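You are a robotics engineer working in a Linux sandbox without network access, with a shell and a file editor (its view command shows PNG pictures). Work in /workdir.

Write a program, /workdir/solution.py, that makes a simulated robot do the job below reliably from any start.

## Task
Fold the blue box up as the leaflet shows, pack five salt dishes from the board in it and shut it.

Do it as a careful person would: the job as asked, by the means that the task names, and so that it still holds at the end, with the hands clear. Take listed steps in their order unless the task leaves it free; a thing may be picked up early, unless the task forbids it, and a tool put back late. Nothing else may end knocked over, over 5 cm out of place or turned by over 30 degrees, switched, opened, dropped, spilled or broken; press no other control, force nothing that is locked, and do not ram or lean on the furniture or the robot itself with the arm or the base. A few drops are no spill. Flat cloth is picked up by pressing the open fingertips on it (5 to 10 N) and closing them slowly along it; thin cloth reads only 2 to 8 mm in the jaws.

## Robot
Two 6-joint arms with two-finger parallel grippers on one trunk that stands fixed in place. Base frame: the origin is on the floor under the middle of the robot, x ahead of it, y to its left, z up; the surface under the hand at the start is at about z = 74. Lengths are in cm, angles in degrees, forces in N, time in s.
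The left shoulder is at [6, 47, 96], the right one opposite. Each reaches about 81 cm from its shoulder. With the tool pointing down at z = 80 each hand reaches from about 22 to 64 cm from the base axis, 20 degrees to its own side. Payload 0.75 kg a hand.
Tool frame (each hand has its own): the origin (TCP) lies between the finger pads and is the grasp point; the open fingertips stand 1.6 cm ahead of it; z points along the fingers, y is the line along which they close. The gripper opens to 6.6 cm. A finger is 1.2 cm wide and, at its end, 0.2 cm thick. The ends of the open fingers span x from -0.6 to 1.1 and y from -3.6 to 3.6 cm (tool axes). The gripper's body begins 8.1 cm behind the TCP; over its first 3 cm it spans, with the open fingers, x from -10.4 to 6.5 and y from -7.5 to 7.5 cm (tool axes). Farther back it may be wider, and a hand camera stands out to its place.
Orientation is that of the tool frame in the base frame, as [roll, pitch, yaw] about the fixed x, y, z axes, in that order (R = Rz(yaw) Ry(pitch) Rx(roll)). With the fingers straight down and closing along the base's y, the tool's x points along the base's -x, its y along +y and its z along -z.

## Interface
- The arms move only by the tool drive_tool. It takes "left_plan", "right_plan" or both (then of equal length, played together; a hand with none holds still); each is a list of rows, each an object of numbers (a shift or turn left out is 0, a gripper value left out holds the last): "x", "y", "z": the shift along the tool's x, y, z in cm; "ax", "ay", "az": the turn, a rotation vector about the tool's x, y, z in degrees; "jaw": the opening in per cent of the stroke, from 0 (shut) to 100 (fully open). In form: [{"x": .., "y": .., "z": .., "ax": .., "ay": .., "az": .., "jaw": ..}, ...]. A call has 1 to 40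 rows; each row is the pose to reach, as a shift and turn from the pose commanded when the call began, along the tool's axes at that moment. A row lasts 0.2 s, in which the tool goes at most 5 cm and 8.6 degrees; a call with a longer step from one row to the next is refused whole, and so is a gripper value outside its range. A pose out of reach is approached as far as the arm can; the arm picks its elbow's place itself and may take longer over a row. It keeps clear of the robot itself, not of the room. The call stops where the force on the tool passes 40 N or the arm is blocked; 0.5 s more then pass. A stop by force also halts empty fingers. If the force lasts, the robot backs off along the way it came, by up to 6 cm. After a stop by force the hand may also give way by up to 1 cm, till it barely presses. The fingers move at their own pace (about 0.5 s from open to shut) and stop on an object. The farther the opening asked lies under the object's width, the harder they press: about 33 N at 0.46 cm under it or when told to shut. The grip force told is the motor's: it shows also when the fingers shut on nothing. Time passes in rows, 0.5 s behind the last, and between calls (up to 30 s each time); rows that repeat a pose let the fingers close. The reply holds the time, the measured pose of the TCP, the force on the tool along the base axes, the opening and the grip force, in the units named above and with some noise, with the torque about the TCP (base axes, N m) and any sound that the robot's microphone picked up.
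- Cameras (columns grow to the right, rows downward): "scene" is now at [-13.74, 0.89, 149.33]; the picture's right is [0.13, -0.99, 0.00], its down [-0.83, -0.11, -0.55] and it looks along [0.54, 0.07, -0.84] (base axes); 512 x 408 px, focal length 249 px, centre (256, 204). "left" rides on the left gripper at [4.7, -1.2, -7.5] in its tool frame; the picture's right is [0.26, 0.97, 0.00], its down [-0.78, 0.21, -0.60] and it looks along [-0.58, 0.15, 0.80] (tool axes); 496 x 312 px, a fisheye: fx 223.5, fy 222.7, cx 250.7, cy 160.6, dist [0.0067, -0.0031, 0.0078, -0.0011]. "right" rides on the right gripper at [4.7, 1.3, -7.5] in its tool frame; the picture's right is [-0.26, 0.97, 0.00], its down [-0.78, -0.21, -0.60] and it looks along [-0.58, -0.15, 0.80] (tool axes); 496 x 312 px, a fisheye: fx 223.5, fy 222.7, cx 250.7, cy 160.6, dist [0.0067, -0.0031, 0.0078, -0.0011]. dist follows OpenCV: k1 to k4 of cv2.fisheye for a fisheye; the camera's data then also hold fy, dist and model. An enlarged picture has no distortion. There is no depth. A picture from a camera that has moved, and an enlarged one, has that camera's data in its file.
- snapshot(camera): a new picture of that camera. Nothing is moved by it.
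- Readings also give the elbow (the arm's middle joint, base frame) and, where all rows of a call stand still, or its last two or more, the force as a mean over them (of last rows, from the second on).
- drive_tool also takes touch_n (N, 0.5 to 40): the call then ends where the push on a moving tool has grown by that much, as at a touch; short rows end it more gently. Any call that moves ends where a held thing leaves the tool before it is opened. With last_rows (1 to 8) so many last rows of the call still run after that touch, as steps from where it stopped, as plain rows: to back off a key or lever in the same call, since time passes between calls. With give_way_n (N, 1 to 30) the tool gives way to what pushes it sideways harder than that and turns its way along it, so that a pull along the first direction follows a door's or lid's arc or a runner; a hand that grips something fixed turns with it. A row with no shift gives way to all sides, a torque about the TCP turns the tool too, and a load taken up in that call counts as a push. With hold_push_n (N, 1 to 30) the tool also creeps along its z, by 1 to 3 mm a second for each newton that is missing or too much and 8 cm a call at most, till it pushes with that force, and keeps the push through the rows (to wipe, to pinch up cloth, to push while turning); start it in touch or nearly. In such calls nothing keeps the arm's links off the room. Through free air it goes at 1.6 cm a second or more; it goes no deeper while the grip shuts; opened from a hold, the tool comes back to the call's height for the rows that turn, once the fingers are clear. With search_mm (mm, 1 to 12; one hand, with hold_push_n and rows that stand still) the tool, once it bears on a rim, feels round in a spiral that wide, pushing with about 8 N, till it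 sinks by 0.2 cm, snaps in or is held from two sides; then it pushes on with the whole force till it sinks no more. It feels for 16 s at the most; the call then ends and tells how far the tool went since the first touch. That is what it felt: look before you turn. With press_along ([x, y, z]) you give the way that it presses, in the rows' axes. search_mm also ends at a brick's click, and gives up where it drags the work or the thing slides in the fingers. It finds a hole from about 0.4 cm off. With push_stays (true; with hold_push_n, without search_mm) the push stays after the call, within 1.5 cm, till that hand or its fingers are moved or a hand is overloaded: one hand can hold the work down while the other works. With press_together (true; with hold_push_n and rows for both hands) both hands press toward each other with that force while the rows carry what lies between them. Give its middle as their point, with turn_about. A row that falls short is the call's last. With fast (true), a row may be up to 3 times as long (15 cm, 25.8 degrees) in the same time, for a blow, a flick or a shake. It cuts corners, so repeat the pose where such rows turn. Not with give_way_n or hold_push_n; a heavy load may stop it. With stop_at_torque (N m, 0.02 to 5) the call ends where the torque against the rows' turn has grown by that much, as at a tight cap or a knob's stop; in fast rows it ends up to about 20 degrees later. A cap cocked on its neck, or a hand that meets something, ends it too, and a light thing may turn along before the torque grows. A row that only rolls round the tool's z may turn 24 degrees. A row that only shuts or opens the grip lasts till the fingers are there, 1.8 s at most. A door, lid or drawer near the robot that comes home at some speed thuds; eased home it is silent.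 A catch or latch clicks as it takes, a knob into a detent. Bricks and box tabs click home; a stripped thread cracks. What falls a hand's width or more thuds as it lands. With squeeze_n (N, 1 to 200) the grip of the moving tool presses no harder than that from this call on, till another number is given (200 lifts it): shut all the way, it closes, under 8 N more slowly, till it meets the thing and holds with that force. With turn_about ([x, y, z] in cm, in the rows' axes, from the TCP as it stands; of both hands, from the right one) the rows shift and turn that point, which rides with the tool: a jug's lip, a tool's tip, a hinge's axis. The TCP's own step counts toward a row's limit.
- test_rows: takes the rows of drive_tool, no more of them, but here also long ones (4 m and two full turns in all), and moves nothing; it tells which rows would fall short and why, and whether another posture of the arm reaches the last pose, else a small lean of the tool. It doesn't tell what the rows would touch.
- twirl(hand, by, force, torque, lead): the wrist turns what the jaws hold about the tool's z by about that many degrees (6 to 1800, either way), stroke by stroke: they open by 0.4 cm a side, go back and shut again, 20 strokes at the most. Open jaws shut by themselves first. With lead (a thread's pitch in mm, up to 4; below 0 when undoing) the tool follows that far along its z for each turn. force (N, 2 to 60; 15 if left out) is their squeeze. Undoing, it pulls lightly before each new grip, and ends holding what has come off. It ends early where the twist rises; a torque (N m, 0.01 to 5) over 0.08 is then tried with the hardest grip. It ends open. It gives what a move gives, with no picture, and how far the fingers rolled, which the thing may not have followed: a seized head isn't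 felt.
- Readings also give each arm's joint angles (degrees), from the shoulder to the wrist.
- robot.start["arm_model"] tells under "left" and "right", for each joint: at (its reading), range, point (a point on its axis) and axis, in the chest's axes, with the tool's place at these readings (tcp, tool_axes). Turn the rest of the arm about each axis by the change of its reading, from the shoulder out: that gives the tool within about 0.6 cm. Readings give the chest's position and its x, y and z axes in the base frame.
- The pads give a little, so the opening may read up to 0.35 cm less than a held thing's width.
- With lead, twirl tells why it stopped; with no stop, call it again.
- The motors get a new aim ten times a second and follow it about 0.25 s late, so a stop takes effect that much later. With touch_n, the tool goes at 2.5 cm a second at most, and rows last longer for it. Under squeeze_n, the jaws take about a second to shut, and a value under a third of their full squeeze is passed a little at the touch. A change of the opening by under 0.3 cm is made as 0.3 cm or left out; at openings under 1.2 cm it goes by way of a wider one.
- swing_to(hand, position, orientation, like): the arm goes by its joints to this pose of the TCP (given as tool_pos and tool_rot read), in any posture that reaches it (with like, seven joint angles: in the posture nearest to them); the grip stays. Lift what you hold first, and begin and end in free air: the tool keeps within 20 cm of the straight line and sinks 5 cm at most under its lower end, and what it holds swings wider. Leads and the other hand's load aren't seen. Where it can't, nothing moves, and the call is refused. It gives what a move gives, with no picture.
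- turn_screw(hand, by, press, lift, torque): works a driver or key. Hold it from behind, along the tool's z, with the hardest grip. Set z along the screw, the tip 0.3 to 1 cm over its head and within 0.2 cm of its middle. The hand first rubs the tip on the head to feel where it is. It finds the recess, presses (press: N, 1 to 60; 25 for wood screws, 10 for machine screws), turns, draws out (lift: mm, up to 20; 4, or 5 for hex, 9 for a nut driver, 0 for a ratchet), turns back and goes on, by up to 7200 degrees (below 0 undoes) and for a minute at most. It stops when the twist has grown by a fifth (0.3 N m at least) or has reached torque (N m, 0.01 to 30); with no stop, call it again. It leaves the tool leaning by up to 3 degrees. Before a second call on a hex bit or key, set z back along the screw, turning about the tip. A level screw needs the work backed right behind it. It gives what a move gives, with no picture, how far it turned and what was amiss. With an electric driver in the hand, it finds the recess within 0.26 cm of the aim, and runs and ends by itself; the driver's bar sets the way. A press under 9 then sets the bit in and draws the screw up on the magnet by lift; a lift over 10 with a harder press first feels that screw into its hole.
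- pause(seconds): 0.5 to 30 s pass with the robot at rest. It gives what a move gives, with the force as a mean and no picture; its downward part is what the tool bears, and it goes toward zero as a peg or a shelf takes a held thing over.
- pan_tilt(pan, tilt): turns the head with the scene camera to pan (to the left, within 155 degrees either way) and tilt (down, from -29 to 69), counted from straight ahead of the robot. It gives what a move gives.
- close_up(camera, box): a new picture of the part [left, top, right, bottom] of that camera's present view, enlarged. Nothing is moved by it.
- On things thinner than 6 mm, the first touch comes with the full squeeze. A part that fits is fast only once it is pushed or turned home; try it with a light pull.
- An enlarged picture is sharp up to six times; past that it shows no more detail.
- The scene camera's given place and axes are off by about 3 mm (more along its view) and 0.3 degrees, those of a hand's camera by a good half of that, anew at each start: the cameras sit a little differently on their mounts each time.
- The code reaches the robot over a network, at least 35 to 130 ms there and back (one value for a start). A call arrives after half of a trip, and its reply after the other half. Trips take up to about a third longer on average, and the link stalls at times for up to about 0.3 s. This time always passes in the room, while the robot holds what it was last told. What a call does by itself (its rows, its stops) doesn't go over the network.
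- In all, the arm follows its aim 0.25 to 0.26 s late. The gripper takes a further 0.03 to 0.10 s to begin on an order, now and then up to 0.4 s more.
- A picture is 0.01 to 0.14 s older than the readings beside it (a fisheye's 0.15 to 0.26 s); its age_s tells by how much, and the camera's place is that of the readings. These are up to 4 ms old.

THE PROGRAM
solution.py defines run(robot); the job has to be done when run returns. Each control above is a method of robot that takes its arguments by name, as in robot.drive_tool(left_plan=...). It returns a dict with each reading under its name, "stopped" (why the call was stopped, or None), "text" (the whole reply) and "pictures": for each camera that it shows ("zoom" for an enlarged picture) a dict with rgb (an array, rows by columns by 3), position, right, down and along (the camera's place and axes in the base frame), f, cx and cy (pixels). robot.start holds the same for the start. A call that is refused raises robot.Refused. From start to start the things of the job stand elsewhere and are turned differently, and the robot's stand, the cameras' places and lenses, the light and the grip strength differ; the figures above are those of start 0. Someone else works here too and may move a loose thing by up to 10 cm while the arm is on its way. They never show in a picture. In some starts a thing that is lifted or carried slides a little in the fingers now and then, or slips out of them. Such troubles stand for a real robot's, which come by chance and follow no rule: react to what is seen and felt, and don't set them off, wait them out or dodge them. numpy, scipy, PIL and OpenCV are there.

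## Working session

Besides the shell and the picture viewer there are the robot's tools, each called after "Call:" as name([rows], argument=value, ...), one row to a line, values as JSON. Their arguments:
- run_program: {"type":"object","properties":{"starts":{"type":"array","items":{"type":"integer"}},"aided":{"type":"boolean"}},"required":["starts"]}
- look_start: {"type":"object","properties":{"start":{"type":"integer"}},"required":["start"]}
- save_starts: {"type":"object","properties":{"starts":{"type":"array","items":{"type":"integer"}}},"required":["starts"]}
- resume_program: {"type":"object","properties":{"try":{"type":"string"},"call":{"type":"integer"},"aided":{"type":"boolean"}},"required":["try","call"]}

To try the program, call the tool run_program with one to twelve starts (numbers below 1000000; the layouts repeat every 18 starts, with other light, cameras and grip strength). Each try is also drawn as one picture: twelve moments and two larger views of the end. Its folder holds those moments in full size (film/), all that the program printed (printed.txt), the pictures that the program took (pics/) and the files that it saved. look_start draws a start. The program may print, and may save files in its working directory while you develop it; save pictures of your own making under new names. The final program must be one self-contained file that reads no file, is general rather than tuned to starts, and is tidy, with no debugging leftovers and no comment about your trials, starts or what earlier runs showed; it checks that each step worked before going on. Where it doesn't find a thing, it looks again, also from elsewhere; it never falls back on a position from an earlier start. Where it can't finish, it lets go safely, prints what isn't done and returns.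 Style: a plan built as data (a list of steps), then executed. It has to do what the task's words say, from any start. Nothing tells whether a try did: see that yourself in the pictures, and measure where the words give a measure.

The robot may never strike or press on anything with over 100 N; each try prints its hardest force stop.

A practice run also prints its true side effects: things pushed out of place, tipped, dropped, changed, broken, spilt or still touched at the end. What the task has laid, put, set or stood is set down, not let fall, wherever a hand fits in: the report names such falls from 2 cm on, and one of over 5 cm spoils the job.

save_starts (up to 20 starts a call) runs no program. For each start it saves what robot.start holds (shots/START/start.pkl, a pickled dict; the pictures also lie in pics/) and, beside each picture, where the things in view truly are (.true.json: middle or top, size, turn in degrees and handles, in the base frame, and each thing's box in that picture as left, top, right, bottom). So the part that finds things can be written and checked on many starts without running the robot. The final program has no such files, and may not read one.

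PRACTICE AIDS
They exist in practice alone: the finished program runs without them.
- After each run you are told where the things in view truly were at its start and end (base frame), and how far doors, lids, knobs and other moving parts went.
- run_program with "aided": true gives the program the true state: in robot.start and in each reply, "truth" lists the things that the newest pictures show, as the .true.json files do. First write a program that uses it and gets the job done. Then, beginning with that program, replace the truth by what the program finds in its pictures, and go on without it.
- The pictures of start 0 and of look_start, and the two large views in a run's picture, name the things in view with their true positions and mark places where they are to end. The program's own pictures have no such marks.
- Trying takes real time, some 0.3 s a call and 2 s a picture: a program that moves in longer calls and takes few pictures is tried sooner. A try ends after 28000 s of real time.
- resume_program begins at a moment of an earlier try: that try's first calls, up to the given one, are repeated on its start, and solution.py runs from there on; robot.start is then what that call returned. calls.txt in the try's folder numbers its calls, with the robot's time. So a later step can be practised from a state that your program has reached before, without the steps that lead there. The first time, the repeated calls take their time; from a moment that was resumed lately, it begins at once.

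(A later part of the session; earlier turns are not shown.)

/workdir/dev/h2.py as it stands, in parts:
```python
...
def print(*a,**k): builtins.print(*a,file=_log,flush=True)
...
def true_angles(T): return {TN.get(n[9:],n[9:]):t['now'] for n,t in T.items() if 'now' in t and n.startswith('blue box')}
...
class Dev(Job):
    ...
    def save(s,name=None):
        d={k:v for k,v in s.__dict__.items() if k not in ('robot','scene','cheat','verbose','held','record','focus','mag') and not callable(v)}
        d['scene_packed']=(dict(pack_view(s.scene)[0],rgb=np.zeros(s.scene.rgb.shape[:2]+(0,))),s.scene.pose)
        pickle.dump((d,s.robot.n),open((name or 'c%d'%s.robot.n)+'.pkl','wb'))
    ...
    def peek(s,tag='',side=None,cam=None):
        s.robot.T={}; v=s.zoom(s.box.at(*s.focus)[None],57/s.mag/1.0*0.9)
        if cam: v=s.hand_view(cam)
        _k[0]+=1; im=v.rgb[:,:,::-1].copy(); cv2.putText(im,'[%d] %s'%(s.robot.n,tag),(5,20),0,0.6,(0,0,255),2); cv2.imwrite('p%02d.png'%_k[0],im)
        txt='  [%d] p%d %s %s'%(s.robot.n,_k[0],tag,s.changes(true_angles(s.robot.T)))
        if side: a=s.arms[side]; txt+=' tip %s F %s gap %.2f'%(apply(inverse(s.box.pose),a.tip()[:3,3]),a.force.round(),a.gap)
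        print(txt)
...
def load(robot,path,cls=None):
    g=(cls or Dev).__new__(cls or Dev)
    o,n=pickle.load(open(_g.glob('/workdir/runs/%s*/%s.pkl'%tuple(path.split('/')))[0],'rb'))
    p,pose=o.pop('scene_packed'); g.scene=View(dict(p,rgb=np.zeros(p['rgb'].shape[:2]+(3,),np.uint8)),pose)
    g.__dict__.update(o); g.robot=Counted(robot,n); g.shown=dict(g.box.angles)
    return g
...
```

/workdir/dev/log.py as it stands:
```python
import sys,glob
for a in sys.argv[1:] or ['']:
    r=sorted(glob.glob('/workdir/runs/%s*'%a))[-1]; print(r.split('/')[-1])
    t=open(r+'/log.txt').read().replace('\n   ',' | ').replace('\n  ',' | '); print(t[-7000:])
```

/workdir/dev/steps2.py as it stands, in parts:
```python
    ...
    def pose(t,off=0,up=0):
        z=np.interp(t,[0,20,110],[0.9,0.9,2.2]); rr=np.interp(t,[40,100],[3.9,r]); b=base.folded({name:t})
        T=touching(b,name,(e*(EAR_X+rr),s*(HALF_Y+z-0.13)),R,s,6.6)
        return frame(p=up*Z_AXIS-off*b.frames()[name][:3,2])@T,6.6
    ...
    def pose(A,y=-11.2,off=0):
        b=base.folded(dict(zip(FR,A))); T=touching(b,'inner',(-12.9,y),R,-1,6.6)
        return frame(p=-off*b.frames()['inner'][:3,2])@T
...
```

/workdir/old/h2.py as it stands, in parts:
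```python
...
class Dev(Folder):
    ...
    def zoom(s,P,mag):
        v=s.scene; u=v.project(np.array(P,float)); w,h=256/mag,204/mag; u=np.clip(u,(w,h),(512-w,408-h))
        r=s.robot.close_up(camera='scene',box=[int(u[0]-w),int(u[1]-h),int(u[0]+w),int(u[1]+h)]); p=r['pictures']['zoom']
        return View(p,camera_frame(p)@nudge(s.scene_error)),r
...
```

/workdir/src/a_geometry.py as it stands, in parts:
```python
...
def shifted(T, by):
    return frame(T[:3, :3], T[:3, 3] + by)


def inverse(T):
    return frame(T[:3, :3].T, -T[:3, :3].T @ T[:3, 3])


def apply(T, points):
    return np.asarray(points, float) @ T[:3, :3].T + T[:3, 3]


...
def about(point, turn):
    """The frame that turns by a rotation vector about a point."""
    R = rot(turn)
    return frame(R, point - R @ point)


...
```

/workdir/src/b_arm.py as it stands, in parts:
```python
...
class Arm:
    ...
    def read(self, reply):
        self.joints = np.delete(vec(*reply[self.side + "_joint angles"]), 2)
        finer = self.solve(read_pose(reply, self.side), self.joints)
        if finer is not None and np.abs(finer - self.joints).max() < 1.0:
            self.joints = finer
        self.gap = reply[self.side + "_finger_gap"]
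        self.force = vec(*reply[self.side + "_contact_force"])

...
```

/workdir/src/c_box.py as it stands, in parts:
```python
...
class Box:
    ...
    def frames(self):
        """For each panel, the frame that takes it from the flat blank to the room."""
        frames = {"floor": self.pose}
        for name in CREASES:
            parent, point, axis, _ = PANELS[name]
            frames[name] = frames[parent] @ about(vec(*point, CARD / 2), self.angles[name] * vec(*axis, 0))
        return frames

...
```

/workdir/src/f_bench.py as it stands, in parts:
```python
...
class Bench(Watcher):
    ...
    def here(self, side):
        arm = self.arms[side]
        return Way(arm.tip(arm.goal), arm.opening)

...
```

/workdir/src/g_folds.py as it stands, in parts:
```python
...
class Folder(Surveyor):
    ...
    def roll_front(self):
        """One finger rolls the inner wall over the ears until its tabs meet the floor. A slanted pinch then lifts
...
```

```bash
cd /workdir && python3 dev/log.py 087_start16 087_start0 087_start4; cat dev/lib.py dev/fake.py dev/sheet.py
```

```text
087_start16
   calibrated [5, 7] [0.75 0.4  0.93 0.32 0.38 0.48 0.73 0.38 0.7  0.65 0.34 0.72 0.2 ] [ 32.21 -14.12  74.26] [ 0.25  0.2  -1.03  0.   -0.11 -0.13] | box (32.2 -14.1 -13) board [39.  16.5] 88.0 leaflet [61.5 -8. ] -12.0 5
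0. lift the right side wall's edge c47 | [56] (32.4 -16.6 -12)  | [63] (32.5 -17.0 -12)  | [71] (31.4 -16.4 -11)  | [112] (32.6 -17.1 -8)  | [120] (31.6 -16.6 -7)  ERR pose 0.33 0.2 | [123]  ERR pose 0.33 0.2 | [128]  ERR pose 0.41 0.4 | [151] (31.5 -16.2 -7)  ERR pose 0.36 0.0 | [153]  ERR pose 0.36 0.0 | [175]  ERR pose 0.31 0.4 | [177]  ERR pose 0.31 0.4 | [200]  ERR pose 0.30 0.3 | [202]  ERR pose 0.30 0.3
Stopped: it does not stay as it should. Not done: lift the right side wall's edge; raise the right side wall; start the left side wall's crease; stand the left side wall up; stand the right side wall up; turn the right back ear in; turn the right front ear in; turn the left back ear in; turn the left front ear in; start the front wall's crease; raise the front wall; roll the inner wall into its slots; start the back wall's crease; raise the back wall; crease the lid; fold the lid's right wing; fold the lid's left wing; fold the lid's flap; pack dish 1; pack dish 2; pack dish 3; pack dish 4; pack dish 5; shut the lid.
cpu 15 of 23

087_start0
   calibrated [5, 7] [0.93 0.57 0.6  0.5  0.6  0.39 0.88 7.78 1.09 0.77 0.42 1.17 0.19] [ 29.63 -12.78  74.34] [-0.07 -0.29 -0.42  0.05  0.07 -0.  ] | box (29.6 -12.8 -12) board [37.5 16. ] 76.0 leaflet [ 65.  -12.5] -14.0 5
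0. lift the right side wall's edge c47 | [55] (34.5 -16.4 -10)  | [63] (34.9 -17.1 -10)  | [70] (34.4 -15.9 -9)  | [111] (35.0 -16.7 -8)  | [119] (34.9 -17.1 -8)  | [127] (35.5 -16.2 -7)  | [158] rs=19
1. raise the right side wall c158 | [170] rs=54
2. start the left side wall's crease c170 | [192] ls=21 ERR ls 28/21
3. stand the left side wall up c192 | NOTE 203 stopped in row 4 (left hand): the force on the tool passed its limit a | [212] (35.0 -16.1 -6) ls=89 lfe=-20 lbe=-20 ERR lbe -13/-20
4. stand the right side wall up c212 | [232] rs=96 rfe=-45 rbe=-45
5. turn the right back ear in c232 | [251] rs=92 rbe=89
6. turn the right front ear in c251 | [263] rs=90 rfe=72 | [276] rfe=90
7. turn the left back ear in c276 | [288] lbe=58 | [298] (31.5 -14.1 -17) lbe=82
8. turn the left front ear in c301 | [309] (34.8 -16.7 -14)  | [317] (35.2 -17.2 -13)  | [325] (35.4 -16.1 -12)  | [336] (36.5 -15.6 -7) lfe=86
9. start the front wall's crease c336 | [344] (35.3 -14.3 -3)  | [352] (35.6 -14.8 -3)  | [360] (35.8 -15.0 -2)  | [382] front=20
10. raise the front wall c382 | [399] front=37 | [411] front=50
11. roll the inner wall into its slots c411 | left holder 0.4 [3.5, [4.5, 7.5], -50, 36] | NOTE 432 stopped in row 11 (right hand): the held thing left the tool; the comm | NOTE 434 stopped in row 8 (right hand): the held thing left the tool; the comma | NOTE 446 stopped in row 7 (right hand): the held thing left the tool; the comma | NOTE 448 stopped in row 9 (right hand): the held thing left the tool; the comma | NOTE 450 stopped in row 8 (right hand): the held thing left the tool; the comma | NOTE 452 stopped in row 19 (right hand): the held thing left the tool; the comm | NOTE 454 stopped in row 20 (right hand): the held thing left the tool; the comm | NOTE 457 stopped in row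 33 (right hand): the held thing left the tool; the comm | NOTE 460 stopped in row 29 (right hand): the held thing left the tool; the comm | trouble the right hand meets too much force | [468] (36.0 -14.3 1) top=35 inner=45 ls=79 rs=79 ERR pose 0.55 0.1 ls 90/79 inner 72/45 top 2/35 front 62/52 | [471] (36.0 -14.3 1)  ERR pose 0.56 0.0 ls 90/79 inner 71/45 front 62/52 top 2/35 | [476] (36.1 -14.4 1)  ERR pose 0.57 0.1 ls 90/79 inner 71/45 top 2/35 front 62/52 | NOTE 479 stopped in row 15 (right hand): the force on the tool passed its limit | [532] top=39 inner=55 ls=84 rs=84 rfe=72 ERR inner 77/55 top 4/39 | [535] front=16 ERR inner 78/55 top 6/39 | [540]  ERR inner 78/55 top 6/39 | [593]  ERR inner 93/55 top -8/39 | [596]  ERR inner 93/55 top -10/39 | [601]  ERR inner 93/55 top -10/39 | [654] inner=53 rs=90 rfe=85 ERR inner 88/53 top -8/37 | [656]  ERR inner 88/53 top -8/37 | [707] inner=56 rs=84 rfe=72 ERR rfe 84/72 inner 95/56 top -5/40
Stopped: the right hand meets too much force. Not done: roll the inner wall into its slots; start the back wall's crease; raise the back wall; crease the lid; fold the lid's right wing; fold the lid's left wing; fold the lid's flap; pack dish 1; pack dish 2; pack dish 3; pack dish 4; pack dish 5; shut the lid.
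cpu 67 of 91

087_start4
   calibrated [5, 7] [0.53 0.58 0.58 0.35 0.76 0.64 0.4  0.99 0.67 0.61 0.75 0.87 0.21] [ 42.72 -26.09  74.24] [-0.43 -0.05 -0.09  0.15  0.27  0.15] | box (42.7 -26.1 13) board [52.5  2.5] 88.0 leaflet [ 72. -19.] -6.0 5
0. lift the right side wall's edge c47 | [55] (37.7 -24.6 11)  | [64] (35.5 -23.8 8)  | [72] (34.7 -23.6 7)  | [113] (34.5 -23.4 6)  | [121] (34.6 -23.6 6)  | [129] (34.6 -23.6 7)  | [160] rs=16
1. raise the right side wall c160 | [172] rs=55
2. start the left side wall's crease c172 | [194] ls=24 lw=13 ERR lw 0/13
3. stand the left side wall up c194 | [196]  ERR lw 0/13 | NOTE 204 stopped in row 30 (left hand): the force on the tool passed its limit  | [213] ls=78 lfe=-3 lbe=-3 ERR front 10/0 | [217]  ERR front 10/0 | [223] (33.8 -21.3 5)  ERR front 10/0 | [225]  ERR pose 0.35 0.5 | [231] (33.9 -21.2 4)  ERR front 10/0 | [239] (34.1 -21.0 4)  ERR front 10/0 | [241]  ERR front 10/0 | [246]  ERR front 10/0 | NOTE 249 stopped in row 28 (left hand): the force on the tool passed its limit  | NOTE 251 stopped in row 24 (left hand): the force on the tool passed its limit  | [261] (34.2 -21.7 3) ls=92 lfe=-32 lbe=-32
4. stand the right side wall up c261 | [271] (34.0 -20.9 2)  | [279] (34.0 -20.8 2)  | [287] (34.0 -20.8 2)  | [290]  ERR lw 0/13 | [306] rs=96 rfe=-45 rbe=-45
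5. turn the right back ear in c306 | [310]  ERR pose 0.44 0.6 | [316] (33.9 -20.5 2)  | [324] (33.9 -20.5 2)  | [332] (33.9 -20.5 2)  | [335]  ERR lw 2/12 | [351] rs=90 rbe=89
6. turn the right front ear in c351 | [355] (33.5 -20.1 1)  | [360] (33.5 -20.1 1)  | [368] (33.8 -20.4 1)  | [376] (34.0 -20.4 1)  ERR front 10/0 | [379]  ERR front 10/0 | [395] rfe=74 | [399] (33.7 -20.3 1)  | [405] (33.7 -20.4 1)  | [412] (33.8 -20.3 1)  | [420] (33.9 -20.3 1)  | [438] rfe=88
7. turn the left back ear in c438 | [448] (33.8 -20.2 1)  | [456] (34.0 -20.3 1)  | [464] (34.1 -20.4 1)  | [476] (31.4 -19.0 -12) lbe=80
8. turn the left front ear in c479 | [491] (33.4 -18.7 -5) lfe=84
9. start the front wall's crease c491 | [499] (35.1 -21.4 -5)  | left pin 0.4 [[-7.3, 11.0], 0, 36, 0] | [520] front=8 ls=84 lfe=87 | [529] (36.0 -22.9 -4)  | [537] front=4 lfe=96 ERR lfe 84/96 TILT 4 | [551] front=14 ls=80 lfe=87
10. raise the front wall c551 | left holder 0.1 [6.6, [4.5, 9.0], -25, 42] | [559] ls=77 | [569] front=32 | left holder 0.3 [6.6, [4.5, 9.0], -25, 42] | [573] ls=75 | [578] ls=70 | [588] front=37
11. roll the inner wall into its slots c588 | left holder 0.1 [3.5, [4.5, 9.0], -25, 42] | [592] ls=75 | [597] ls=85 | NOTE 599 stopped in row 25 (right hand): the force on the tool passed its limit | NOTE 601 stopped in row 10 (right hand): the force on the tool passed its limit | NOTE 603 stopped in row 18 (right hand): the force on the tool passed its limit | trouble the right hand meets too much force | [611] (37.6 -23.3 6) front=52 top=19 inner=28 ls=75 lbe=83 ERR inner -6/28 top 48/19 | left holder -0.2 [3.5, [2.5, 9.0], -25, 36] | [614]  ERR pose 0.33 0.0 inner -6/28 top 47/19 | [619] ls=79 lbe=45 ERR lbe 79/45 inner -8/28 top 47/19 | NOTE 623 stopped in row 2 (right hand): the force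 on the tool passed its limit  | NOTE 625 stopped in row 4 (right hand): the force on the tool passed its limit  | NOTE 627 stopped in row 6 (right hand): the force on the tool passed its limit  | trouble the right hand meets too much force | [635] (38.2 -22.3 8) front=42 top=36 ls=82 lfe=77 lbe=62 ERR pose 0.37 0.3 lbe 79/62 inner 2/28 top 59/36 | left holder 0.1 [6.6, [4.5, 9.0], -25, 36] | [638]  ERR pose 0.34 0.5 lbe 79/62 lfe 87/77 inner 2/28 top 57/36 | NOTE 641 stopped in row 7 (left hand): the force on the tool passed its limit a | [645] (37.5 -21.7 6) ls=92 lfe=88 lbe=56 ERR lbe 79/56 inner 2/28 top 57/36 | NOTE 650 stopped in row 1 (right hand): the force on the tool passed its limit  | NOTE 651 stopped in row 4 (left hand): the force on the tool passed its limit a | [701] (41.7 -21.9 5) front=17 top=51 lbe=68 ERR pose 3.03 0.8 lbe 79/68 inner 36/28 top 109/51 front 92/17 | [704] (41.7 -21.9 5) ls=89 ERR pose 2.99 0.0 lbe 79/68 top 109/51 front 92/17 | [709] (41.9 -21.8 6) ls=68 ERR pose 2.93 0.0 ls 89/68 lbe 79/68 front 92/18 top 109/51 MISFIT 13 | NOTE 711 stopped in row 1 (right hand): the force on the tool passed its limit  | NOTE 712 stopped in row 3 (left hand): the force on the tool passed its limit a | [765] (40.9 -23.0 6) front=35 top=13 inner=8 back=9 ls=74 lfe=64 ERR pose 1.11 0.1 ls 60/74 lbe 79/68 inner -1/8 top 0/13 lfe 90/64 front 57/35 TILT 15 MISFIT 48 | [770] (41.0 -23.0 5)  ERR pose 1.06 0.3 ls 60/74 lbe 79/68 inner -1/7 top -1/13 lfe 90/65 front 58/36 TILT 15 MISFIT 49 | [775] (41.0 -23.0 6)  ERR pose 1.28 0.2 ls 60/74 lbe 79/68 inner -1/7 top -0/13 lfe 90/65 front 58/36 TILT 16 MISFIT 56 | [780] (41.1 -23.0 5)  ERR pose 1.78 0.4 ls 60/74 lbe 79/68 inner -9/7 top -7/12 lfe 90/66 front 63/36 TILT 16 MISFIT 50 | [785] (41.1 -23.0 5)  ERR pose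 1.49 1.6 ls 60/74 lbe 79/68 inner -7/7 top -9/12 lfe 88/66 front 64/36 TILT 16 MISFIT 60
Stopped: the box is not seen as it should be. Not done: roll the inner wall into its slots; start the back wall's crease; raise the back wall; crease the lid; fold the lid's right wing; fold the lid's left wing; fold the lid's flap; pack dish 1; pack dish 2; pack dish 3; pack dish 4; pack dish 5; shut the lid.
cpu 99 of 148

import glob, glob as _g
for _f in sorted(_g.glob('/workdir/src/[a-y]_*.py')): exec(compile(open(_f).read(),_f,'exec'))
import pickle, json, sys, time
np.set_printoptions(suppress=True,precision=2,linewidth=200)
def sheet(ims,cols,scale=1.0):
    h=max(i.shape[0] for i in ims); w=max(i.shape[1] for i in ims)
    rows=(len(ims)+cols-1)//cols
    o=np.zeros((rows*h,cols*w,3),np.uint8)
    for k,i in enumerate(ims):
        o[k//cols*h:k//cols*h+i.shape[0],k%cols*w:k%cols*w+i.shape[1]]=i
    if scale!=1: o=cv2.resize(o,None,fx=scale,fy=scale,interpolation=cv2.INTER_AREA if scale<1 else cv2.INTER_CUBIC)
    return o
def truth_of(s):
    th={'dishes':[]}
    for c in ['scene','left','right']:
        for t in json.load(open(f'/workdir/shots/{s}/pics/000_{c}.true.json'))['things']:
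            if t['name']=='salt dish':
                if t['centre'] not in th['dishes']: th['dishes'].append(t['centre'])
            else: th[t['name']]=t
    return th
def start_of(s): return pickle.load(open(f'/workdir/shots/{s}/start.pkl','rb'))
def pic(run,n):
    f=glob.glob('/workdir/runs/%s*/pics/%03d_*.png'%(run,n))[0]; j=json.load(open(f[:-3]+'json')); j['rgb']=cv2.imread(f)[:,:,::-1]; return j
"""runs steps against a perfect robot with no physics, to try the planning"""
import sys,os; sys.path.insert(0,'/workdir/dev'); os.chdir('/tmp')
import h2
from h2 import *
h2._log=sys.stdout
from builtins import print
class Fake(Dev):
    calls=rows=looks=0; quiet=True
    def drive(s,side,track,mode):
        a=s.arms[side]; path,gaps,forces=zip(*track); aims=a.aims(path,forces); rows,_=plan_rows(a,aims,gaps); assert len(rows)<=40,len(rows)
        a.command,a.opening,a.push,a.joints,a.gap=a.tool(aims[-1]),gaps[-1],forces[-1],path[-1],(4.0 if gaps[-1]==3.2 else gaps[-1]); s.calls+=1; s.rows+=len(rows); s.heard+='click'; return len(track)
    def wait(s,t): pass
    def peek(s,*a,**k): pass
    def save(s,*a): pass
    def look(s,expect=None):
        s.looks+=1
        if expect:
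            s.box=s.box.folded(expect); n=[n for n in s.notes if n[1]=='ear']
            if n: s.box=s.box.folded({list(expect)[0]:settled(n[-1][2][1][0])-2})
    def note(s,*w):
        s.notes.append(w)
        if not s.quiet: Dev.note(s,*w)
    def count_dishes(s): s.take_stock()
    def carry_out(s,step): Job.carry_out(s,step)
    verbose=True
    def hand_view(s,side): pass
    def dishes_in(s,v): return s.loose
    def transfer(s,side,dish,target,*how):
        super().transfer(side,dish,target,*how); s.loose=[d for d in s.loose if d is not dish]; t=target(); s.notes.append(('MOVE',side,how[0]))
        if t[1]>-5: s.loose.append(t)
        else: s.packed.append(apply(inverse(s.box.pose),t))
class NoRobot: start=None; Refused=None
def fake(path):
    g=load(NoRobot,path,Fake); g.notes=[]; g.quiet=False; return g
LAY=pickle.load(open('/workdir/dev/layouts.pkl','rb'))
def layout(s):
    class R: start=start_of(s)
    g=Fake(R); g.notes=[]; t=truth_of(s); b=t['blue box']
    g.box=Box(frame(rot_z(b['yaw']+90),(*b['centre'][:2],74.0))); g.board,g.leaflet=LAY[s]; g.board=shifted(g.board,(0.5,0,0))
    g.loose=[vec(*d[:2],75.2) for d in t['dishes']]; g.take_stock(); g.park_both(); return g
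exec(open('/workdir/dev/why.py').read())
def state(k):
    A={}
    for st in PLAN[:k]: A.update(st.expect)
    return A
def at(s,k,x,y,yaw):
    g=layout(s); g.box=Box(frame(rot_z(yaw),(x,y,74))).folded(state(k)); return g
def grab(g,fn,*a):
    out=[]
    def choose(side,make,vs,*k,**kw): out.append(make); raise Spy
    g.choose=choose
    try: fn(*a)
    except Spy: pass
    del g.choose; return out[0]
exec(open('/workdir/dev/lib.py').read())
import glob
run=sorted(glob.glob('/workdir/runs/*'))[-1] if len(sys.argv)<2 or sys.argv[1]=='-' else '/workdir/runs/'+sys.argv[1]
f=sorted(glob.glob(run+'/p[0-9]*.png'))
if len(sys.argv)>2: f=[f[int(i)-1] for i in sys.argv[2].split(',')]
if not f: cv2.imwrite('/workdir/v/a.png',np.zeros((8,8,3),np.uint8))
if f: cv2.imwrite('/workdir/v/a.png',sheet([cv2.imread(x) for x in f],4 if len(f)>6 else 3,0.75 if len(f)>6 else 0.9))
print(run); print(open(run+'/log.txt').read()[-6000:])
```

```bash
cd /workdir && ls runs/087_start16 runs/087_start16/film | head -60; cat runs/087_start16/calls.txt | sed -n 47,112p | cut -c1-150; cat dev/show.py dev/data.py
```

```text
runs/087_start16:
calls.txt
d0050.pkl
d0056.pkl
d0058.pkl
d0063.pkl
d0065.pkl
d0071.pkl
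d0074.pkl
d0079.pkl
d0102.pkl
d0106.pkl
d0112.pkl
d0114.pkl
d0120.pkl
d0123.pkl
d0128.pkl
d0151.pkl
d0153.pkl
d0175.pkl
d0177.pkl
d0200.pkl
d0202.pkl
d0225.pkl
film
film.png
log.txt
pics
printed.txt
s00.pkl
solution.py

runs/087_start16/film:
00_0s.png
01_14s.png
02_44s.png
03_63s.png
04_82s.png
05_105s.png
06_126s.png
07_168s.png
08_204s.png
09_239s.png
10_297s.png
11_342s.png
47 93.0 s close_up
48 94.7 s drive_tool
49 98.5 s drive_tool
50 98.6 s close_up
51 100.0 s drive_tool
52 100.8 s drive_tool
53 102.4 s drive_tool
54 105.4 s drive_tool
55 106.7 s drive_tool
56 106.8 s close_up
57 109.1 s drive_tool
58 109.2 s close_up
59 110.6 s drive_tool
60 112.1 s drive_tool
61 115.1 s drive_tool
62 116.5 s drive_tool
63 116.6 s close_up
64 118.8 s drive_tool
65 118.9 s close_up
66 120.3 s drive_tool
67 121.2 s drive_tool
68 122.8 s drive_tool
69 125.9 s drive_tool
70 127.3 s drive_tool
71 127.4 s close_up
72 131.8 s drive_tool
73 138.3 s drive_tool
74 138.4 s close_up
75 139.8 s drive_tool
76 140.6 s drive_tool
77 142.6 s drive_tool
78 148.1 s drive_tool
79 148.1 s close_up
80 150.1 s drive_tool
81 150.9 s drive_tool
82 151.8 s drive_tool
83 152.8 s drive_tool
84 153.9 s drive_tool
85 154.9 s drive_tool
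86 155.9 s drive_tool
87 156.7 s drive_tool
88 157.5 s drive_tool
89 158.3 s drive_tool
90 159.1 s drive_tool
91 159.9 s drive_tool
92 160.7 s drive_tool
93 161.5 s drive_tool
94 162.3 s drive_tool
95 163.1 s drive_tool
96 167.7 s pause
97 169.4 s drive_tool
98 169.5 s close_up
99 170.6 s pause
100 170.7 s snapshot
101 171.8 s pause
102 171.9 s snapshot
103 175.9 s drive_tool
104 182.3 s drive_tool
105 186.3 s drive_tool
106 186.4 s close_up
107 188.0 s drive_tool
108 188.8 s drive_tool
109 190.3 s drive_tool
110 193.3 s drive_tool
111 194.7 s drive_tool
112 194.8 s close_up
exec(open('/workdir/dev/ev.py').read().split("def one")[0])
ims=[]
for f in runs:
    d=item(f); E=evid(d,int(opt.get('nv',9))); b=follow_box(d['prior'],E,d['expect'] or {})
    sc=lambda b:[round(e.score(np.array(list(b.frames().values()))),1).item() for e in E]
    print(f,d['step'],'mine',sc(b),'true',sc(d['true']),[n for n in CREASES if n not in d['known']])
    for e in E:
        ims.append(draw(e.view,[d['true'],b],1,f))
        if opt.get('layers'): a=e.area/np.abs(e.area).max(); ims.append(np.dstack([np.uint8(127+120*a),np.uint8(127+120*a),np.uint8(np.clip(127+120*a-1500*np.sqrt(e.grain[...,0]+e.grain[...,1]),0,255))]))
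cv2.imwrite('/workdir/v/a.png',sheet(ims,int(opt.get('cols',3)),float(opt.get('k',1))))
exec(open('/workdir/dev/lib.py').read())
import os
def short(n): return ''.join(w[0] for w in n.split()) if ' ' in n else n
def items(*runs): return [f for r in runs for f in sorted(glob.glob('/workdir/runs/%s*/d[0-9]*.pkl'%r))]
def item(f):
    if not os.path.exists(f): f=glob.glob('/workdir/runs/%s*/d%04d.pkl'%(f.split('/')[0],int(f.split('/')[1])))[0]
    d=pickle.load(open(f,'rb')); d['views']=[View(*v) for v in d['views']]; d['prior']=Box(*d['prior']); d['true']=Box(*d['true']); d['id']=f.split('/')[-2][:3]+'/'+str(int(f[-8:-4]))
    if d['id'][:3]=='086': d['things']=(None,pickle.load(open('/workdir/dev/layouts.pkl','rb'))[8][1])
    d['npiv']=sum('blue box'+n in d['T'] for n in ('',' left side',' right side',' front wall',' back wall'))
    return d
def draw(v,boxes,scale=1,text=''):
    im=cv2.resize(np.ascontiguousarray(v.rgb[:,:,::-1]),None,fx=scale,fy=scale,interpolation=cv2.INTER_CUBIC)
    for b,c in zip(boxes,[(0,0,255),(0,255,0)]):
        for u in visible_edges(b,v)[2]: cv2.circle(im,tuple((u*scale).astype(int)),1,c,-1) if scale>1 else im.__setitem__((int(u[1]),int(u[0])),c)
    cv2.putText(im,text,(5,15),0,0.5,(0,0,255),1); return im
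```

View /workdir/runs/087_start16/film/07_168s.png

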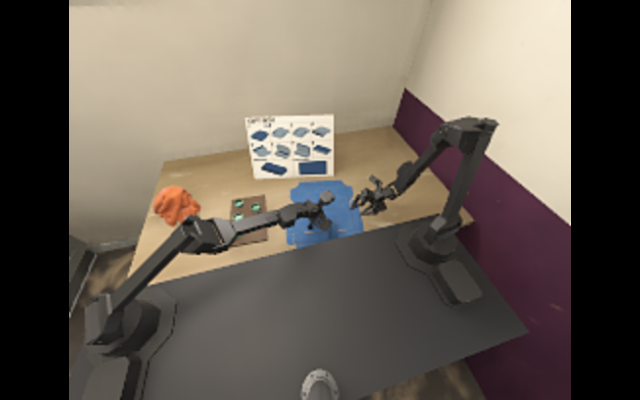

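```bash
cd /workdir && cat > solution.py <<'E'
import sys; sys.path.insert(0,'/workdir/dev')
from h2 import *
def run(robot):
    g=load(robot,'087_start0/s11'); g.held=True; g.record=False; g.mag=5; g.focus=(-6,-5,2)
    go=g.go; n=[0]
    def go2(side,ways,**k):
        if side=='right' and len(ways)==17:
            for i in range(0,17,3):
                go(side,ways[i:i+3],**k); g.peek('roll %d'%i,side='right'); print(g.robot.r and '', end='') if 0 else None
            return
        return go(side,ways,**k)
    g.go=go2
    try: g.roll_front()
    except Exception: print(traceback.format_exc()[-300:])
    g.peek('end')
E
grep -n "" runs/087_start0/calls.txt | sed -n '411p;425,436p'
```

```text
411:411 810.1 s snapshot
425:425 839.5 s drive_tool
426:426 840.3 s drive_tool
427:427 842.7 s drive_tool
428:428 845.0 s drive_tool
429:429 847.0 s drive_tool
430:430 849.0 s drive_tool
431:431 851.4 s drive_tool
432:432 854.2 s drive_tool
433:433 855.4 s drive_tool
434:434 857.7 s drive_tool
435:435 859.0 s drive_tool
436:436 866.0 s drive_tool
```

Call:
resume_program(try="087_start0", call=411, aided=true)

```text
start 0: the program ran to its end; ended at 919 s after 55 calls; force stops 1, the hardest at 40 N; side effects: gift box front is still touched; gift box inner is still touched; picture: runs/088_start0/film.png
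truly, at the start (base frame, cm): blue box middle [29.3, -13.0, 74.1], turned -102.0 degrees; salt dish middle [41.1, 11.5, 76.4], turned -103.0 degrees; blue box inside top [29.5, -13.1, 74.3], turned -102.0 degrees; salt dish middle [31.0, 21.6, 76.4], turned -103.0 degrees; salt dish middle [46.6, 18.1, 76.4], turned -103.0 degrees; salt dish middle [33.3, 13.3, 76.4], turned -103.0 degrees; salt dish middle [38.8, 19.8, 76.4], turned -103.0 degrees; board middle [38.0, 16.1, 74.6], turned -103.0 degrees; blue box left side middle [32.3, 1.8, 74.1], turned to 0.0 degrees (shut 90.0, open 0.0); blue box left front ear middle [24.3, 3.4, 74.1], turned to 0.0 degrees (shut 90.0, open 0.0); blue box left back ear middle [40.2, 0.1, 74.1], turned to 0.0 degrees (shut 90.0, open 0.0); blue box front wall middle [21.3, -11.4, 74.1], turned to -0.0 degrees (shut 90.0, open 0.0); blue box wall top middle [19.1, -10.9, 74.1], turned to -0.0 degrees (shut 90.0, open 0.0); blue box inner wall middle [16.9, -10.5, 74.1], turned to -0.0 degrees (shut 90.0, open 0.0); blue box back wall middle [37.2, -14.7, 74.1], turned to -0.0 degrees (shut 90.0, open 0.0); blue box left lid wing middle [47.8, -2.5, 74.1], turned to 0.0 degrees (shut 90.0, open 0.0)
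truly, at the end (base frame, cm): blue box middle [34.8, -14.2, 74.2], turned -93.0 degrees; salt dish middle [41.1, 11.5, 76.4], turned -103.0 degrees; blue box inside top [35.0, -14.2, 74.3], turned -93.0 degrees; salt dish middle [31.0, 21.6, 76.4], turned -103.0 degrees; salt dish middle [46.6, 18.1, 76.4], turned -103.0 degrees; salt dish middle [33.3, 13.3, 76.4], turned -103.0 degrees; salt dish middle [38.8, 19.8, 76.4], turned -103.0 degrees; blue box right front ear middle [28.5, -24.6, 76.1], turned to 89.8 degrees (shut 90.0, open 0.0); blue box left back ear middle [41.4, -3.6, 76.1], turned to 84.0 degrees (shut 90.0, open 0.0); blue box left side middle [35.5, -1.0, 76.1], turned to 88.7 degrees (shut 90.0, open 0.0); blue box right side middle [34.2, -27.4, 76.1], turned to 89.2 degrees (shut 90.0, open 0.0); blue box inner wall middle [29.3, -13.9, 76.4], turned to 115.7 degrees (shut 90.0, open 0.0); blue box wall top middle [29.0, -13.9, 78.2], turned to 64.0 degrees (shut 90.0, open 0.0); blue box front wall middle [28.7, -13.9, 76.1], turned to 90.4 degrees (shut 90.0, open 0.0); blue box back wall middle [42.9, -14.6, 74.2], turned to 0.1 degrees (shut 90.0, open 0.0); blue box left front ear middle [29.6, -3.1, 76.2], turned to 89.8 degrees (shut 90.0, open 0.0)
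truly, parts that move: blue box left side turns from 90 (shut) to 0 (open) degrees: 0 at the start, 0 to 149.1 on the way, 88.7 at the end; blue box left front ear turns from 90 (shut) to 0 (open) degrees: 0 at the start, -40 to 145.5 on the way, 89.8 at the end; blue box left back ear turns from 90 (shut) to 0 (open) degrees: 0 at the start, -40 to 142.9 on the way, 84 at the end; blue box front wall turns from 90 (shut) to 0 (open) degrees: -0 at the start, -0 to 91.2 on the way, 90.4 at the end; blue box wall top turns from 90 (shut) to 0 (open) degrees: -0 at the start, -1.4 to 75.3 on the way, 64 at the end; blue box inner wall turns from 90 (shut) to 0 (open) degrees: -0 at the start, -1 to 119 on the way, 115.7 at the end; blue box back wall turns from 90 (shut) to 0 (open) degrees: -0 at the start, -0.1 to 11.2 on the way, 0.1 at the end; blue box left lid wing turns from 90 (shut) to 0 (open) degrees: 0 at the start, 0 to 14 on the way, 1 at the end
```

```bash
cd /workdir && python3 dev/sheet.py; cat runs/088_start0/printed.txt | tail -5
```

```text
/workdir/runs/088_start0
   left holder 0.4 [3.5, [4.5, 7.5], -50, 36]
  [423] p1 roll 0 front=80 lfe=88 tip [-7.87 -8.01  7.5 ] F [ 6. 12. -6.] gap 0.55
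  [425] p2 roll 3 front=91 top=13 inner=11 ls=87 lfe=92 rfe=93 tip [-5.64 -7.9   7.12] F [-10.  -7.   9.] gap 2.40
  [427] p3 roll 6 top=35 lfe=99 rfe=100 tip [-5.01 -7.77  5.65] F [-8. -7. 12.] gap 4.28
  [429] p4 roll 9 top=72 inner=16 rfe=96 tip [-4.45 -7.74  4.19] F [-7. -6. 12.] gap 4.30
  [431] p5 roll 12 inner=63 lfe=94 lbe=86 rfe=90 tip [-4.74 -7.76  3.01] F [-8. -5. 13.] gap 4.00
  [433] p6 roll 15 inner=79 lfe=91 tip [-4.96 -7.98  2.21] F [-6. -5. 10.] gap 4.03
  [438] p7 held front=88 top=75 inner=84 tip [-5.56 -8.11  1.71] F [-8. -6.  8.] gap 3.75
  [440] p8 held front=91 top=67 inner=113 tip [-5.97 -8.19  1.94] F [10.  6. -5.] gap 1.57
  [442] p9 held  tip [-5.97 -8.19  1.95] F [15.  6. -3.] gap 1.52
  [444] p10 held  tip [-5.97 -8.18  1.96] F [ 8.  0. 18.] gap 1.52
  [446] p11 held  tip [-5.98 -8.17  1.97] F [ -7. -11.  16.] gap 1.55
  [448] p12 held  tip [-6.08 -8.13  2.12] F [-5. -8. 14.] gap 1.95
  NOTE 449 stopped in row 11 (right hand): the held thing left the tool; the comm
  NOTE 451 stopped in row 9 (right hand): the held thing left the tool; the comma
  NOTE 452 stopped in row 1 (right hand): the held thing left the tool; the comma
  NOTE 453 stopped in row 11 (right hand): the held thing left the tool; the comm
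  NOTE 455 stopped in row 19 (right hand): the held thing left the tool; the comm
  NOTE 457 stopped in row 34 (right hand): the held thing left the tool; the comm
  NOTE 461 stopped in row 2 (right hand): the held thing left the tool; the comma
  NOTE 464 stopped in row 33 (right hand): the held thing left the tool; the comm
kdir/src/e_rig.py", line 107, in go
    self.play(side, track + track[-1:] * dwell, mode)
    ~~~~~~~~~^^^^^^^^^^^^^^^^^^^^^^^^^^^^^^^^^^^^^^^^
  File "/workdir/src/e_rig.py", line 84, in play
    raise Blocked(f"the {side} hand meets too much force")
h2.Blocked: the right hand meets too much force

  [466] p13 end top=64 inner=116 rs=89
```

View /workdir/v/a.png

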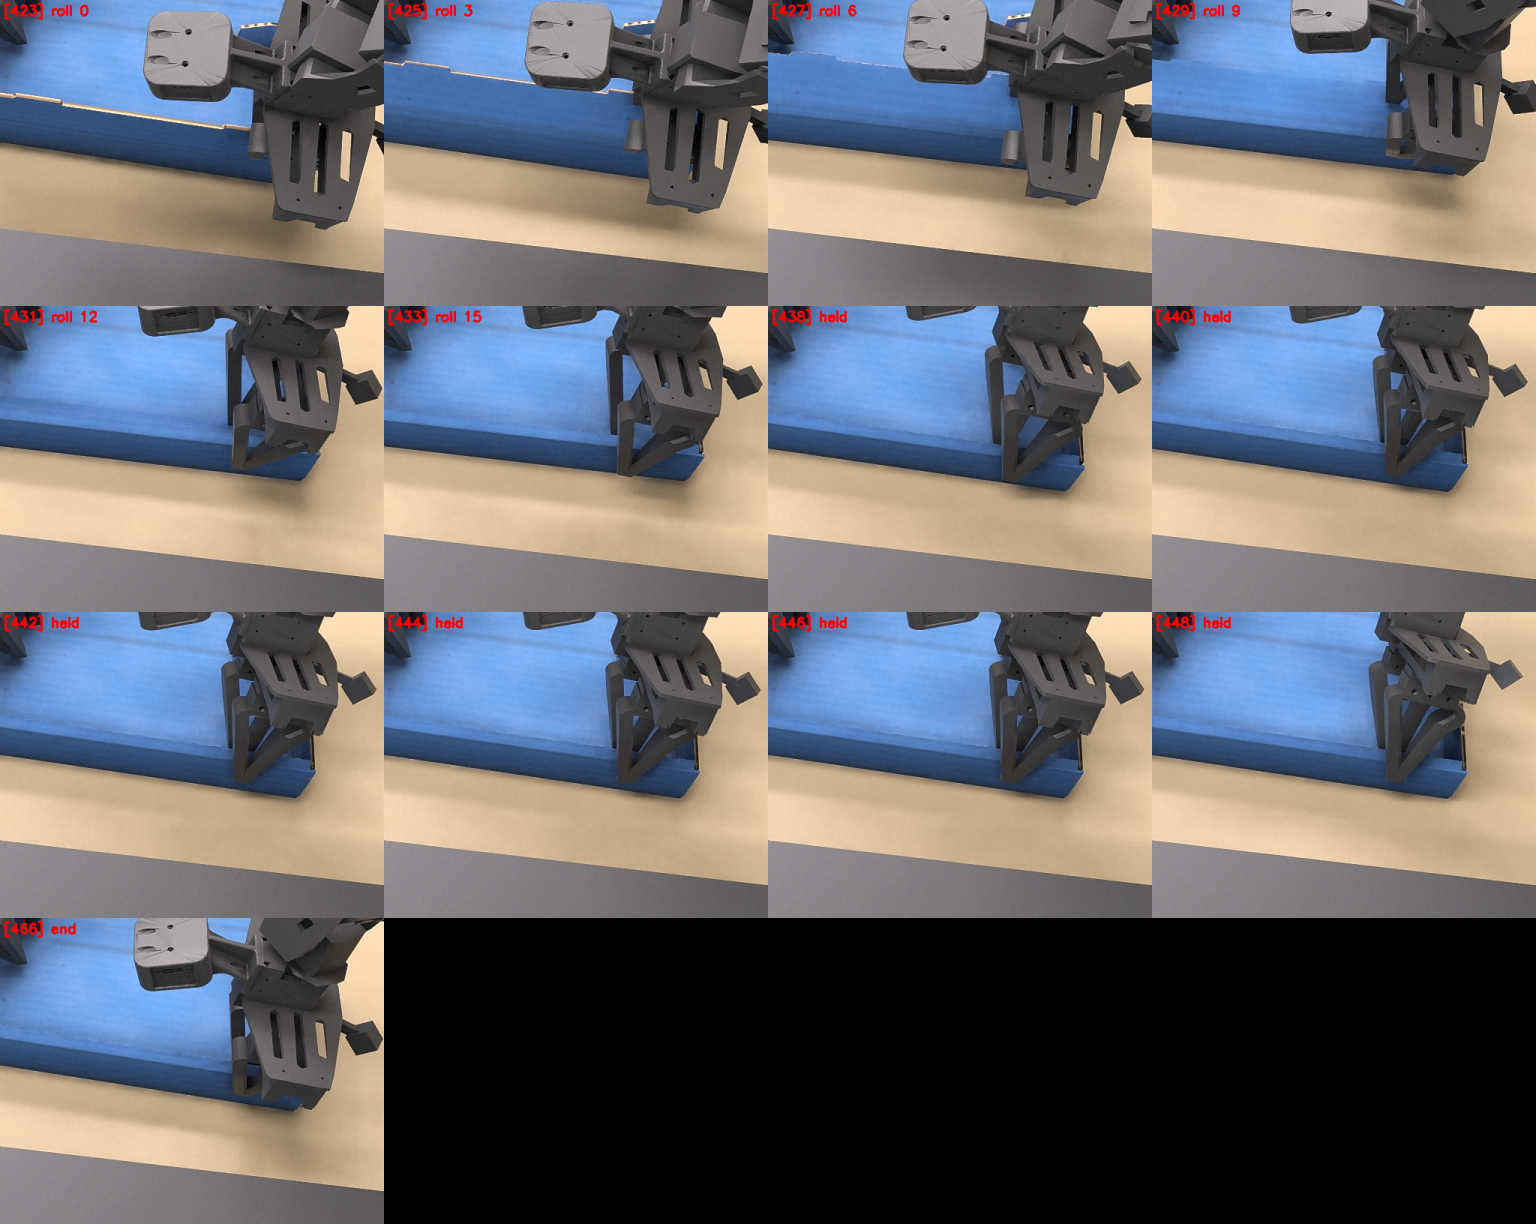

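```bash
cd /workdir; grep -l click runs/*/log.txt | tr '\n' ' '; for f in $(grep -l click runs/0[5-8]*/log.txt | tail -5); do echo; echo $f; grep -B7 -A3 -m1 click $f | cut -c1-130; done; tail -3 runs/088_start0/calls.txt
```

```text
runs/063_start8/log.txt runs/068_start8/log.txt runs/069_start8/log.txt runs/079_start8/log.txt runs/081_start8/log.txt runs/082_start8/log.txt runs/083_start8/log.txt runs/086_start8/log.txt 
runs/079_start8/log.txt
[437] lower [40.0, -7.2] 264 tilt 0 | back=76 tuck=110 tip [4.4  0.45 5.59] F [-14. -12.  12.] gap 6.55
[-1.56  0.   10.23]
[439] off [40.0, -6.6] 265 tilt 0 | back=73 lid=54 tuck=66 tip [ 6.24 -0.12  5.46] F [-9. -8.  8.] gap 6.59
[-2.42 -0.   12.32]
[441] down [40.6, -5.5] 266 tilt 0 | back=91 lid=81 tuck=56 lbe=90 tip [3.36 0.44 3.22] F [-13. -11.  11.] gap 6.59
[444] pressed [40.9, -4.8] 265 tilt 0 | lid=84 tuck=36 lbe=98 rbe=99 tip [3.75 0.23 2.91] F [-7. -9. 18.] gap 6.59
[448] free [40.8, -1.1] 265 tilt 0 | back=62 lid=63 tuck=54 rs=90 rbe=89
 click, click

runs/081_start8/log.txt
[440] up [37.3, -11.4] 266 tilt 0 | rfe=90 tip [-6.55  0.15  6.2 ] F [  9. -13. -10.] gap 0.00
[442] in [37.3, -11.4] 266 tilt 0 | tuck=109 ls=90 tip [-4.92 -0.05  4.76] F [-9. 14.  6.] gap 0.00
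[444] 78 [37.4, -11.5] 266 tilt 0 | lid=76 tip [3.65 0.2  3.77] F [-11. -10.   9.] gap 6.59
[446] out [37.5, -11.5] 266 tilt 0 | tuck=96 tip [-6.59 -0.06  2.2 ] F [-7. 13.  7.] gap 0.00
[449] 90 [37.5, -11.5] 266 tilt 0 | lid=89 tuck=92 tip [3.49 0.25 2.67] F [-10.  -9.   8.] gap 6.59
[452] pressed [37.3, -11.6] 266 tilt 0 | lid=93 lw=89 tip [3.54 0.1  2.24] F [-1. -2.  9.] gap 6.59
[456] free [37.2, -11.7] 267 tilt 0 | back=52 lid=55
 click, click

runs/082_start8/log.txt
[424] in [36.9, -14.5] 258 tilt 0 | back=89 lid=72 tuck=90 tip [-5.39  0.34  5.41] F [-9. 18.  6.] gap 0.00
[426] 78 [37.0, -14.5] 258 tilt 0 | back=91 tip [3.67 0.4  3.97] F [-14. -18.  19.] gap 6.57
[428] out [37.1, -14.3] 258 tilt 0 |  tip [-6.65  0.    2.42] F [-9. 14.  7.] gap 0.00
NOTE 430 stopped in row 2 (right hand): the force on the tool passed its limit at 40 N (the reading []
[433] 90 [37.3, -14.3] 259 tilt 0 | lid=78 tuck=65 lbe=93 rbe=94 tip [3.34 0.67 3.59] F [-13. -16.  24.] gap 6.59
[436] pressed [37.4, -14.3] 259 tilt 0 | tuck=63 lbe=92 rbe=92 tip [3.26 0.72 3.5 ] F [ -8. -12.  25.] gap 6.59
[440] free [37.1, -14.7] 260 tilt 0 | back=56 lid=48 ls=90
 click, click

runs/083_start8/log.txt
[423] in [36.7, -14.6] 258 tilt 0 | back=85 lid=72 tuck=106 tip [-4.23 -0.37  5.88] F [-9. 20.  6.] gap 0.00
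[425] 72 [36.8, -14.5] 258 tilt 0 | lid=78 tuck=111 tip [3.99 0.26 4.04] F [-14. -13.  12.] gap 6.59
[427] 78 [36.9, -14.5] 259 tilt 0 | back=86 lid=80 tuck=113 tip [3.81 0.33 3.86] F [-15. -16.  15.] gap 6.59
[429] out [37.0, -14.4] 259 tilt 0 | lid=83 tuck=90 tip [-6.58 -0.04  2.51] F [-10.  13.   6.] gap 0.00
[432] 90 [37.0, -14.4] 259 tilt 0 | lid=93 tuck=86 tip [3.5  0.35 2.66] F [-9. -8.  9.] gap 6.59
[435] pressed [36.8, -14.5] 258 tilt 0 | lid=96 tuck=83 tip [3.61 0.21 2.27] F [-1. -2.  7.] gap 6.59
[439] free [36.8, -14.5] 259 tilt 0 | ls=90 rs=90
 click, click

runs/086_start8/log.txt
  [309] (36.6 -16.3 4) lfe=86
9. start the front wall's crease c309
  [321] (35.3 -14.3 5) 
  [349] front=24
10. raise the front wall c349
  [374] front=50
11. roll the inner wall into its slots c374
  NOTE 412 stopped in row 13 (right hand): the held thing left the tool; the comm click, click
  [420] front=89 top=81 inner=98 lfe=90
12. start the back wall's crease c420
  [436] back=17
464 917.0 s drive_tool
465 918.8 s drive_tool
466 918.9 s close_up
```

```bash
cd /workdir && cat > dev/x2.py <<'E'
def tab(g,tag=''):
    g.robot.T={}; g.zoom(g.box.at(-6,0,2)[None],14); A=true_angles(g.robot.T)
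    b=Box(np.eye(4),{**g.box.angles,**A}); p=apply(b.frames()['inner'],(-TAB_END,7,CARD/2)); a=g.arms['right']
    T=inverse(g.box.pose)@a.tip()
    print('[%d] %s f%.1f t%.1f i%.1f tab %.2f %.2f tip %.2f %.2f b%.0f gap %.2f'%(g.robot.n,tag,*[A.get(n,-1) for n in FLAP],p[0],p[2],T[0,3],T[2,3],np.degrees(np.arcsin(-T[0,2])),a.gap))
class Enough(Exception): pass
E
cat > solution.py <<'E'
import sys; sys.path.insert(0,'/workdir/dev')
from h2 import *
exec(open('/workdir/dev/x2.py').read())
def run(robot):
    g=load(robot,'087_start0/s11'); g.record=False
    n=[0]
    def check(side):
        n[0]+=1; tab(g)
        if g.arms['right'].gap<2: raise Enough
    g.check=check
    try: g.roll_front()
    except Enough: pass
    del g.check; g.save('pinched'); print('saved',g.robot.n)
    P=g.here('right').pose
    def bank(b,gap,dz=0,dx=0):
        T=about(g.box.at(-5.85,0,2.2),(b-26)*g.box.pose[:3,1])@P
        g.go('right',[Way(shifted(T,g.box.pose[:3,:3]@(dx,0,dz)),gap)],speed=2,mode=PRESSING,dwell=4); tab(g,'b%d g%.1f'%(b,gap))
    for b in (18,10,3): bank(b,0)
    for b in (10,18,26,34): bank(b,0)
    for gap in (1.8,2.2,2.6): bank(34,gap)
    print(g.heard)
E
```

```text
(no output)
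```

Call:
resume_program(try="087_start0", call=411, aided=true)

```text
start 0: the program ran to its end; ended at 859 s after 37 calls; force stops 0; side effects: gift box is still touched; gift box front is still touched; gift box back is still touched; gift box left side is still touched; picture: runs/089_start0/film.png
truly, at the start (base frame, cm): blue box middle [29.3, -13.0, 74.1], turned -102.0 degrees; salt dish middle [41.1, 11.5, 76.4], turned -103.0 degrees; blue box inside top [29.5, -13.1, 74.3], turned -102.0 degrees; salt dish middle [31.0, 21.6, 76.4], turned -103.0 degrees; salt dish middle [46.6, 18.1, 76.4], turned -103.0 degrees; salt dish middle [33.3, 13.3, 76.4], turned -103.0 degrees; salt dish middle [38.8, 19.8, 76.4], turned -103.0 degrees; board middle [38.0, 16.1, 74.6], turned -103.0 degrees; blue box left side middle [32.3, 1.8, 74.1], turned to 0.0 degrees (shut 90.0, open 0.0); blue box left front ear middle [24.3, 3.4, 74.1], turned to 0.0 degrees (shut 90.0, open 0.0); blue box left back ear middle [40.2, 0.1, 74.1], turned to 0.0 degrees (shut 90.0, open 0.0); blue box front wall middle [21.3, -11.4, 74.1], turned to -0.0 degrees (shut 90.0, open 0.0); blue box wall top middle [19.1, -10.9, 74.1], turned to -0.0 degrees (shut 90.0, open 0.0); blue box inner wall middle [16.9, -10.5, 74.1], turned to -0.0 degrees (shut 90.0, open 0.0); blue box back wall middle [37.2, -14.7, 74.1], turned to -0.0 degrees (shut 90.0, open 0.0); blue box left lid wing middle [47.8, -2.5, 74.1], turned to 0.0 degrees (shut 90.0, open 0.0)
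truly, at the end (base frame, cm): blue box middle [35.5, -14.3, 74.1], turned -92.0 degrees; salt dish middle [41.1, 11.5, 76.4], turned -103.0 degrees; blue box inside top [35.7, -14.3, 74.3], turned -92.0 degrees; salt dish middle [31.0, 21.6, 76.4], turned -103.0 degrees; salt dish middle [46.6, 18.1, 76.4], turned -103.0 degrees; salt dish middle [33.3, 13.3, 76.4], turned -103.0 degrees; salt dish middle [38.8, 19.8, 76.4], turned -103.0 degrees; blue box left back ear middle [41.9, -3.6, 76.1], turned to 84.4 degrees (shut 90.0, open 0.0); blue box right front ear middle [29.4, -24.9, 76.1], turned to 89.5 degrees (shut 90.0, open 0.0); blue box left side middle [35.9, -1.2, 76.1], turned to 89.5 degrees (shut 90.0, open 0.0); blue box right side middle [35.2, -27.5, 76.1], turned to 90.1 degrees (shut 90.0, open 0.0); blue box inner wall middle [30.1, -14.2, 76.3], turned to 99.6 degrees (shut 90.0, open 0.0); blue box front wall middle [29.3, -14.2, 76.1], turned to 89.4 degrees (shut 90.0, open 0.0); blue box wall top middle [29.7, -14.2, 78.1], turned to 79.1 degrees (shut 90.0, open 0.0); blue box back wall middle [43.6, -14.6, 74.2], turned to 0.2 degrees (shut 90.0, open 0.0); blue box left front ear middle [30.0, -3.4, 76.1], turned to 89.5 degrees (shut 90.0, open 0.0)
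truly, parts that move: blue box left side turns from 90 (shut) to 0 (open) degrees: 0 at the start, 0 to 92.4 on the way, 89.5 at the end; blue box left front ear turns from 90 (shut) to 0 (open) degrees: 0 at the start, 0 to 94.1 on the way, 89.5 at the end; blue box left back ear turns from 90 (shut) to 0 (open) degrees: 0 at the start, 0 to 85.4 on the way, 84.4 at the end; blue box front wall turns from 90 (shut) to 0 (open) degrees: -0 at the start, -0 to 90.7 on the way, 89.4 at the end; blue box wall top turns from 90 (shut) to 0 (open) degrees: -0 at the start, -0 to 97.1 on the way, 79.1 at the end; blue box inner wall turns from 90 (shut) to 0 (open) degrees: -0 at the start, -0 to 114.2 on the way, 99.6 at the end; blue box back wall turns from 90 (shut) to 0 (open) degrees: -0 at the start, -0 to 0.3 on the way, 0.2 at the end; blue box left lid wing turns from 90 (shut) to 0 (open) degrees: 0 at the start, 0 to 1 on the way, 1 at the end
```

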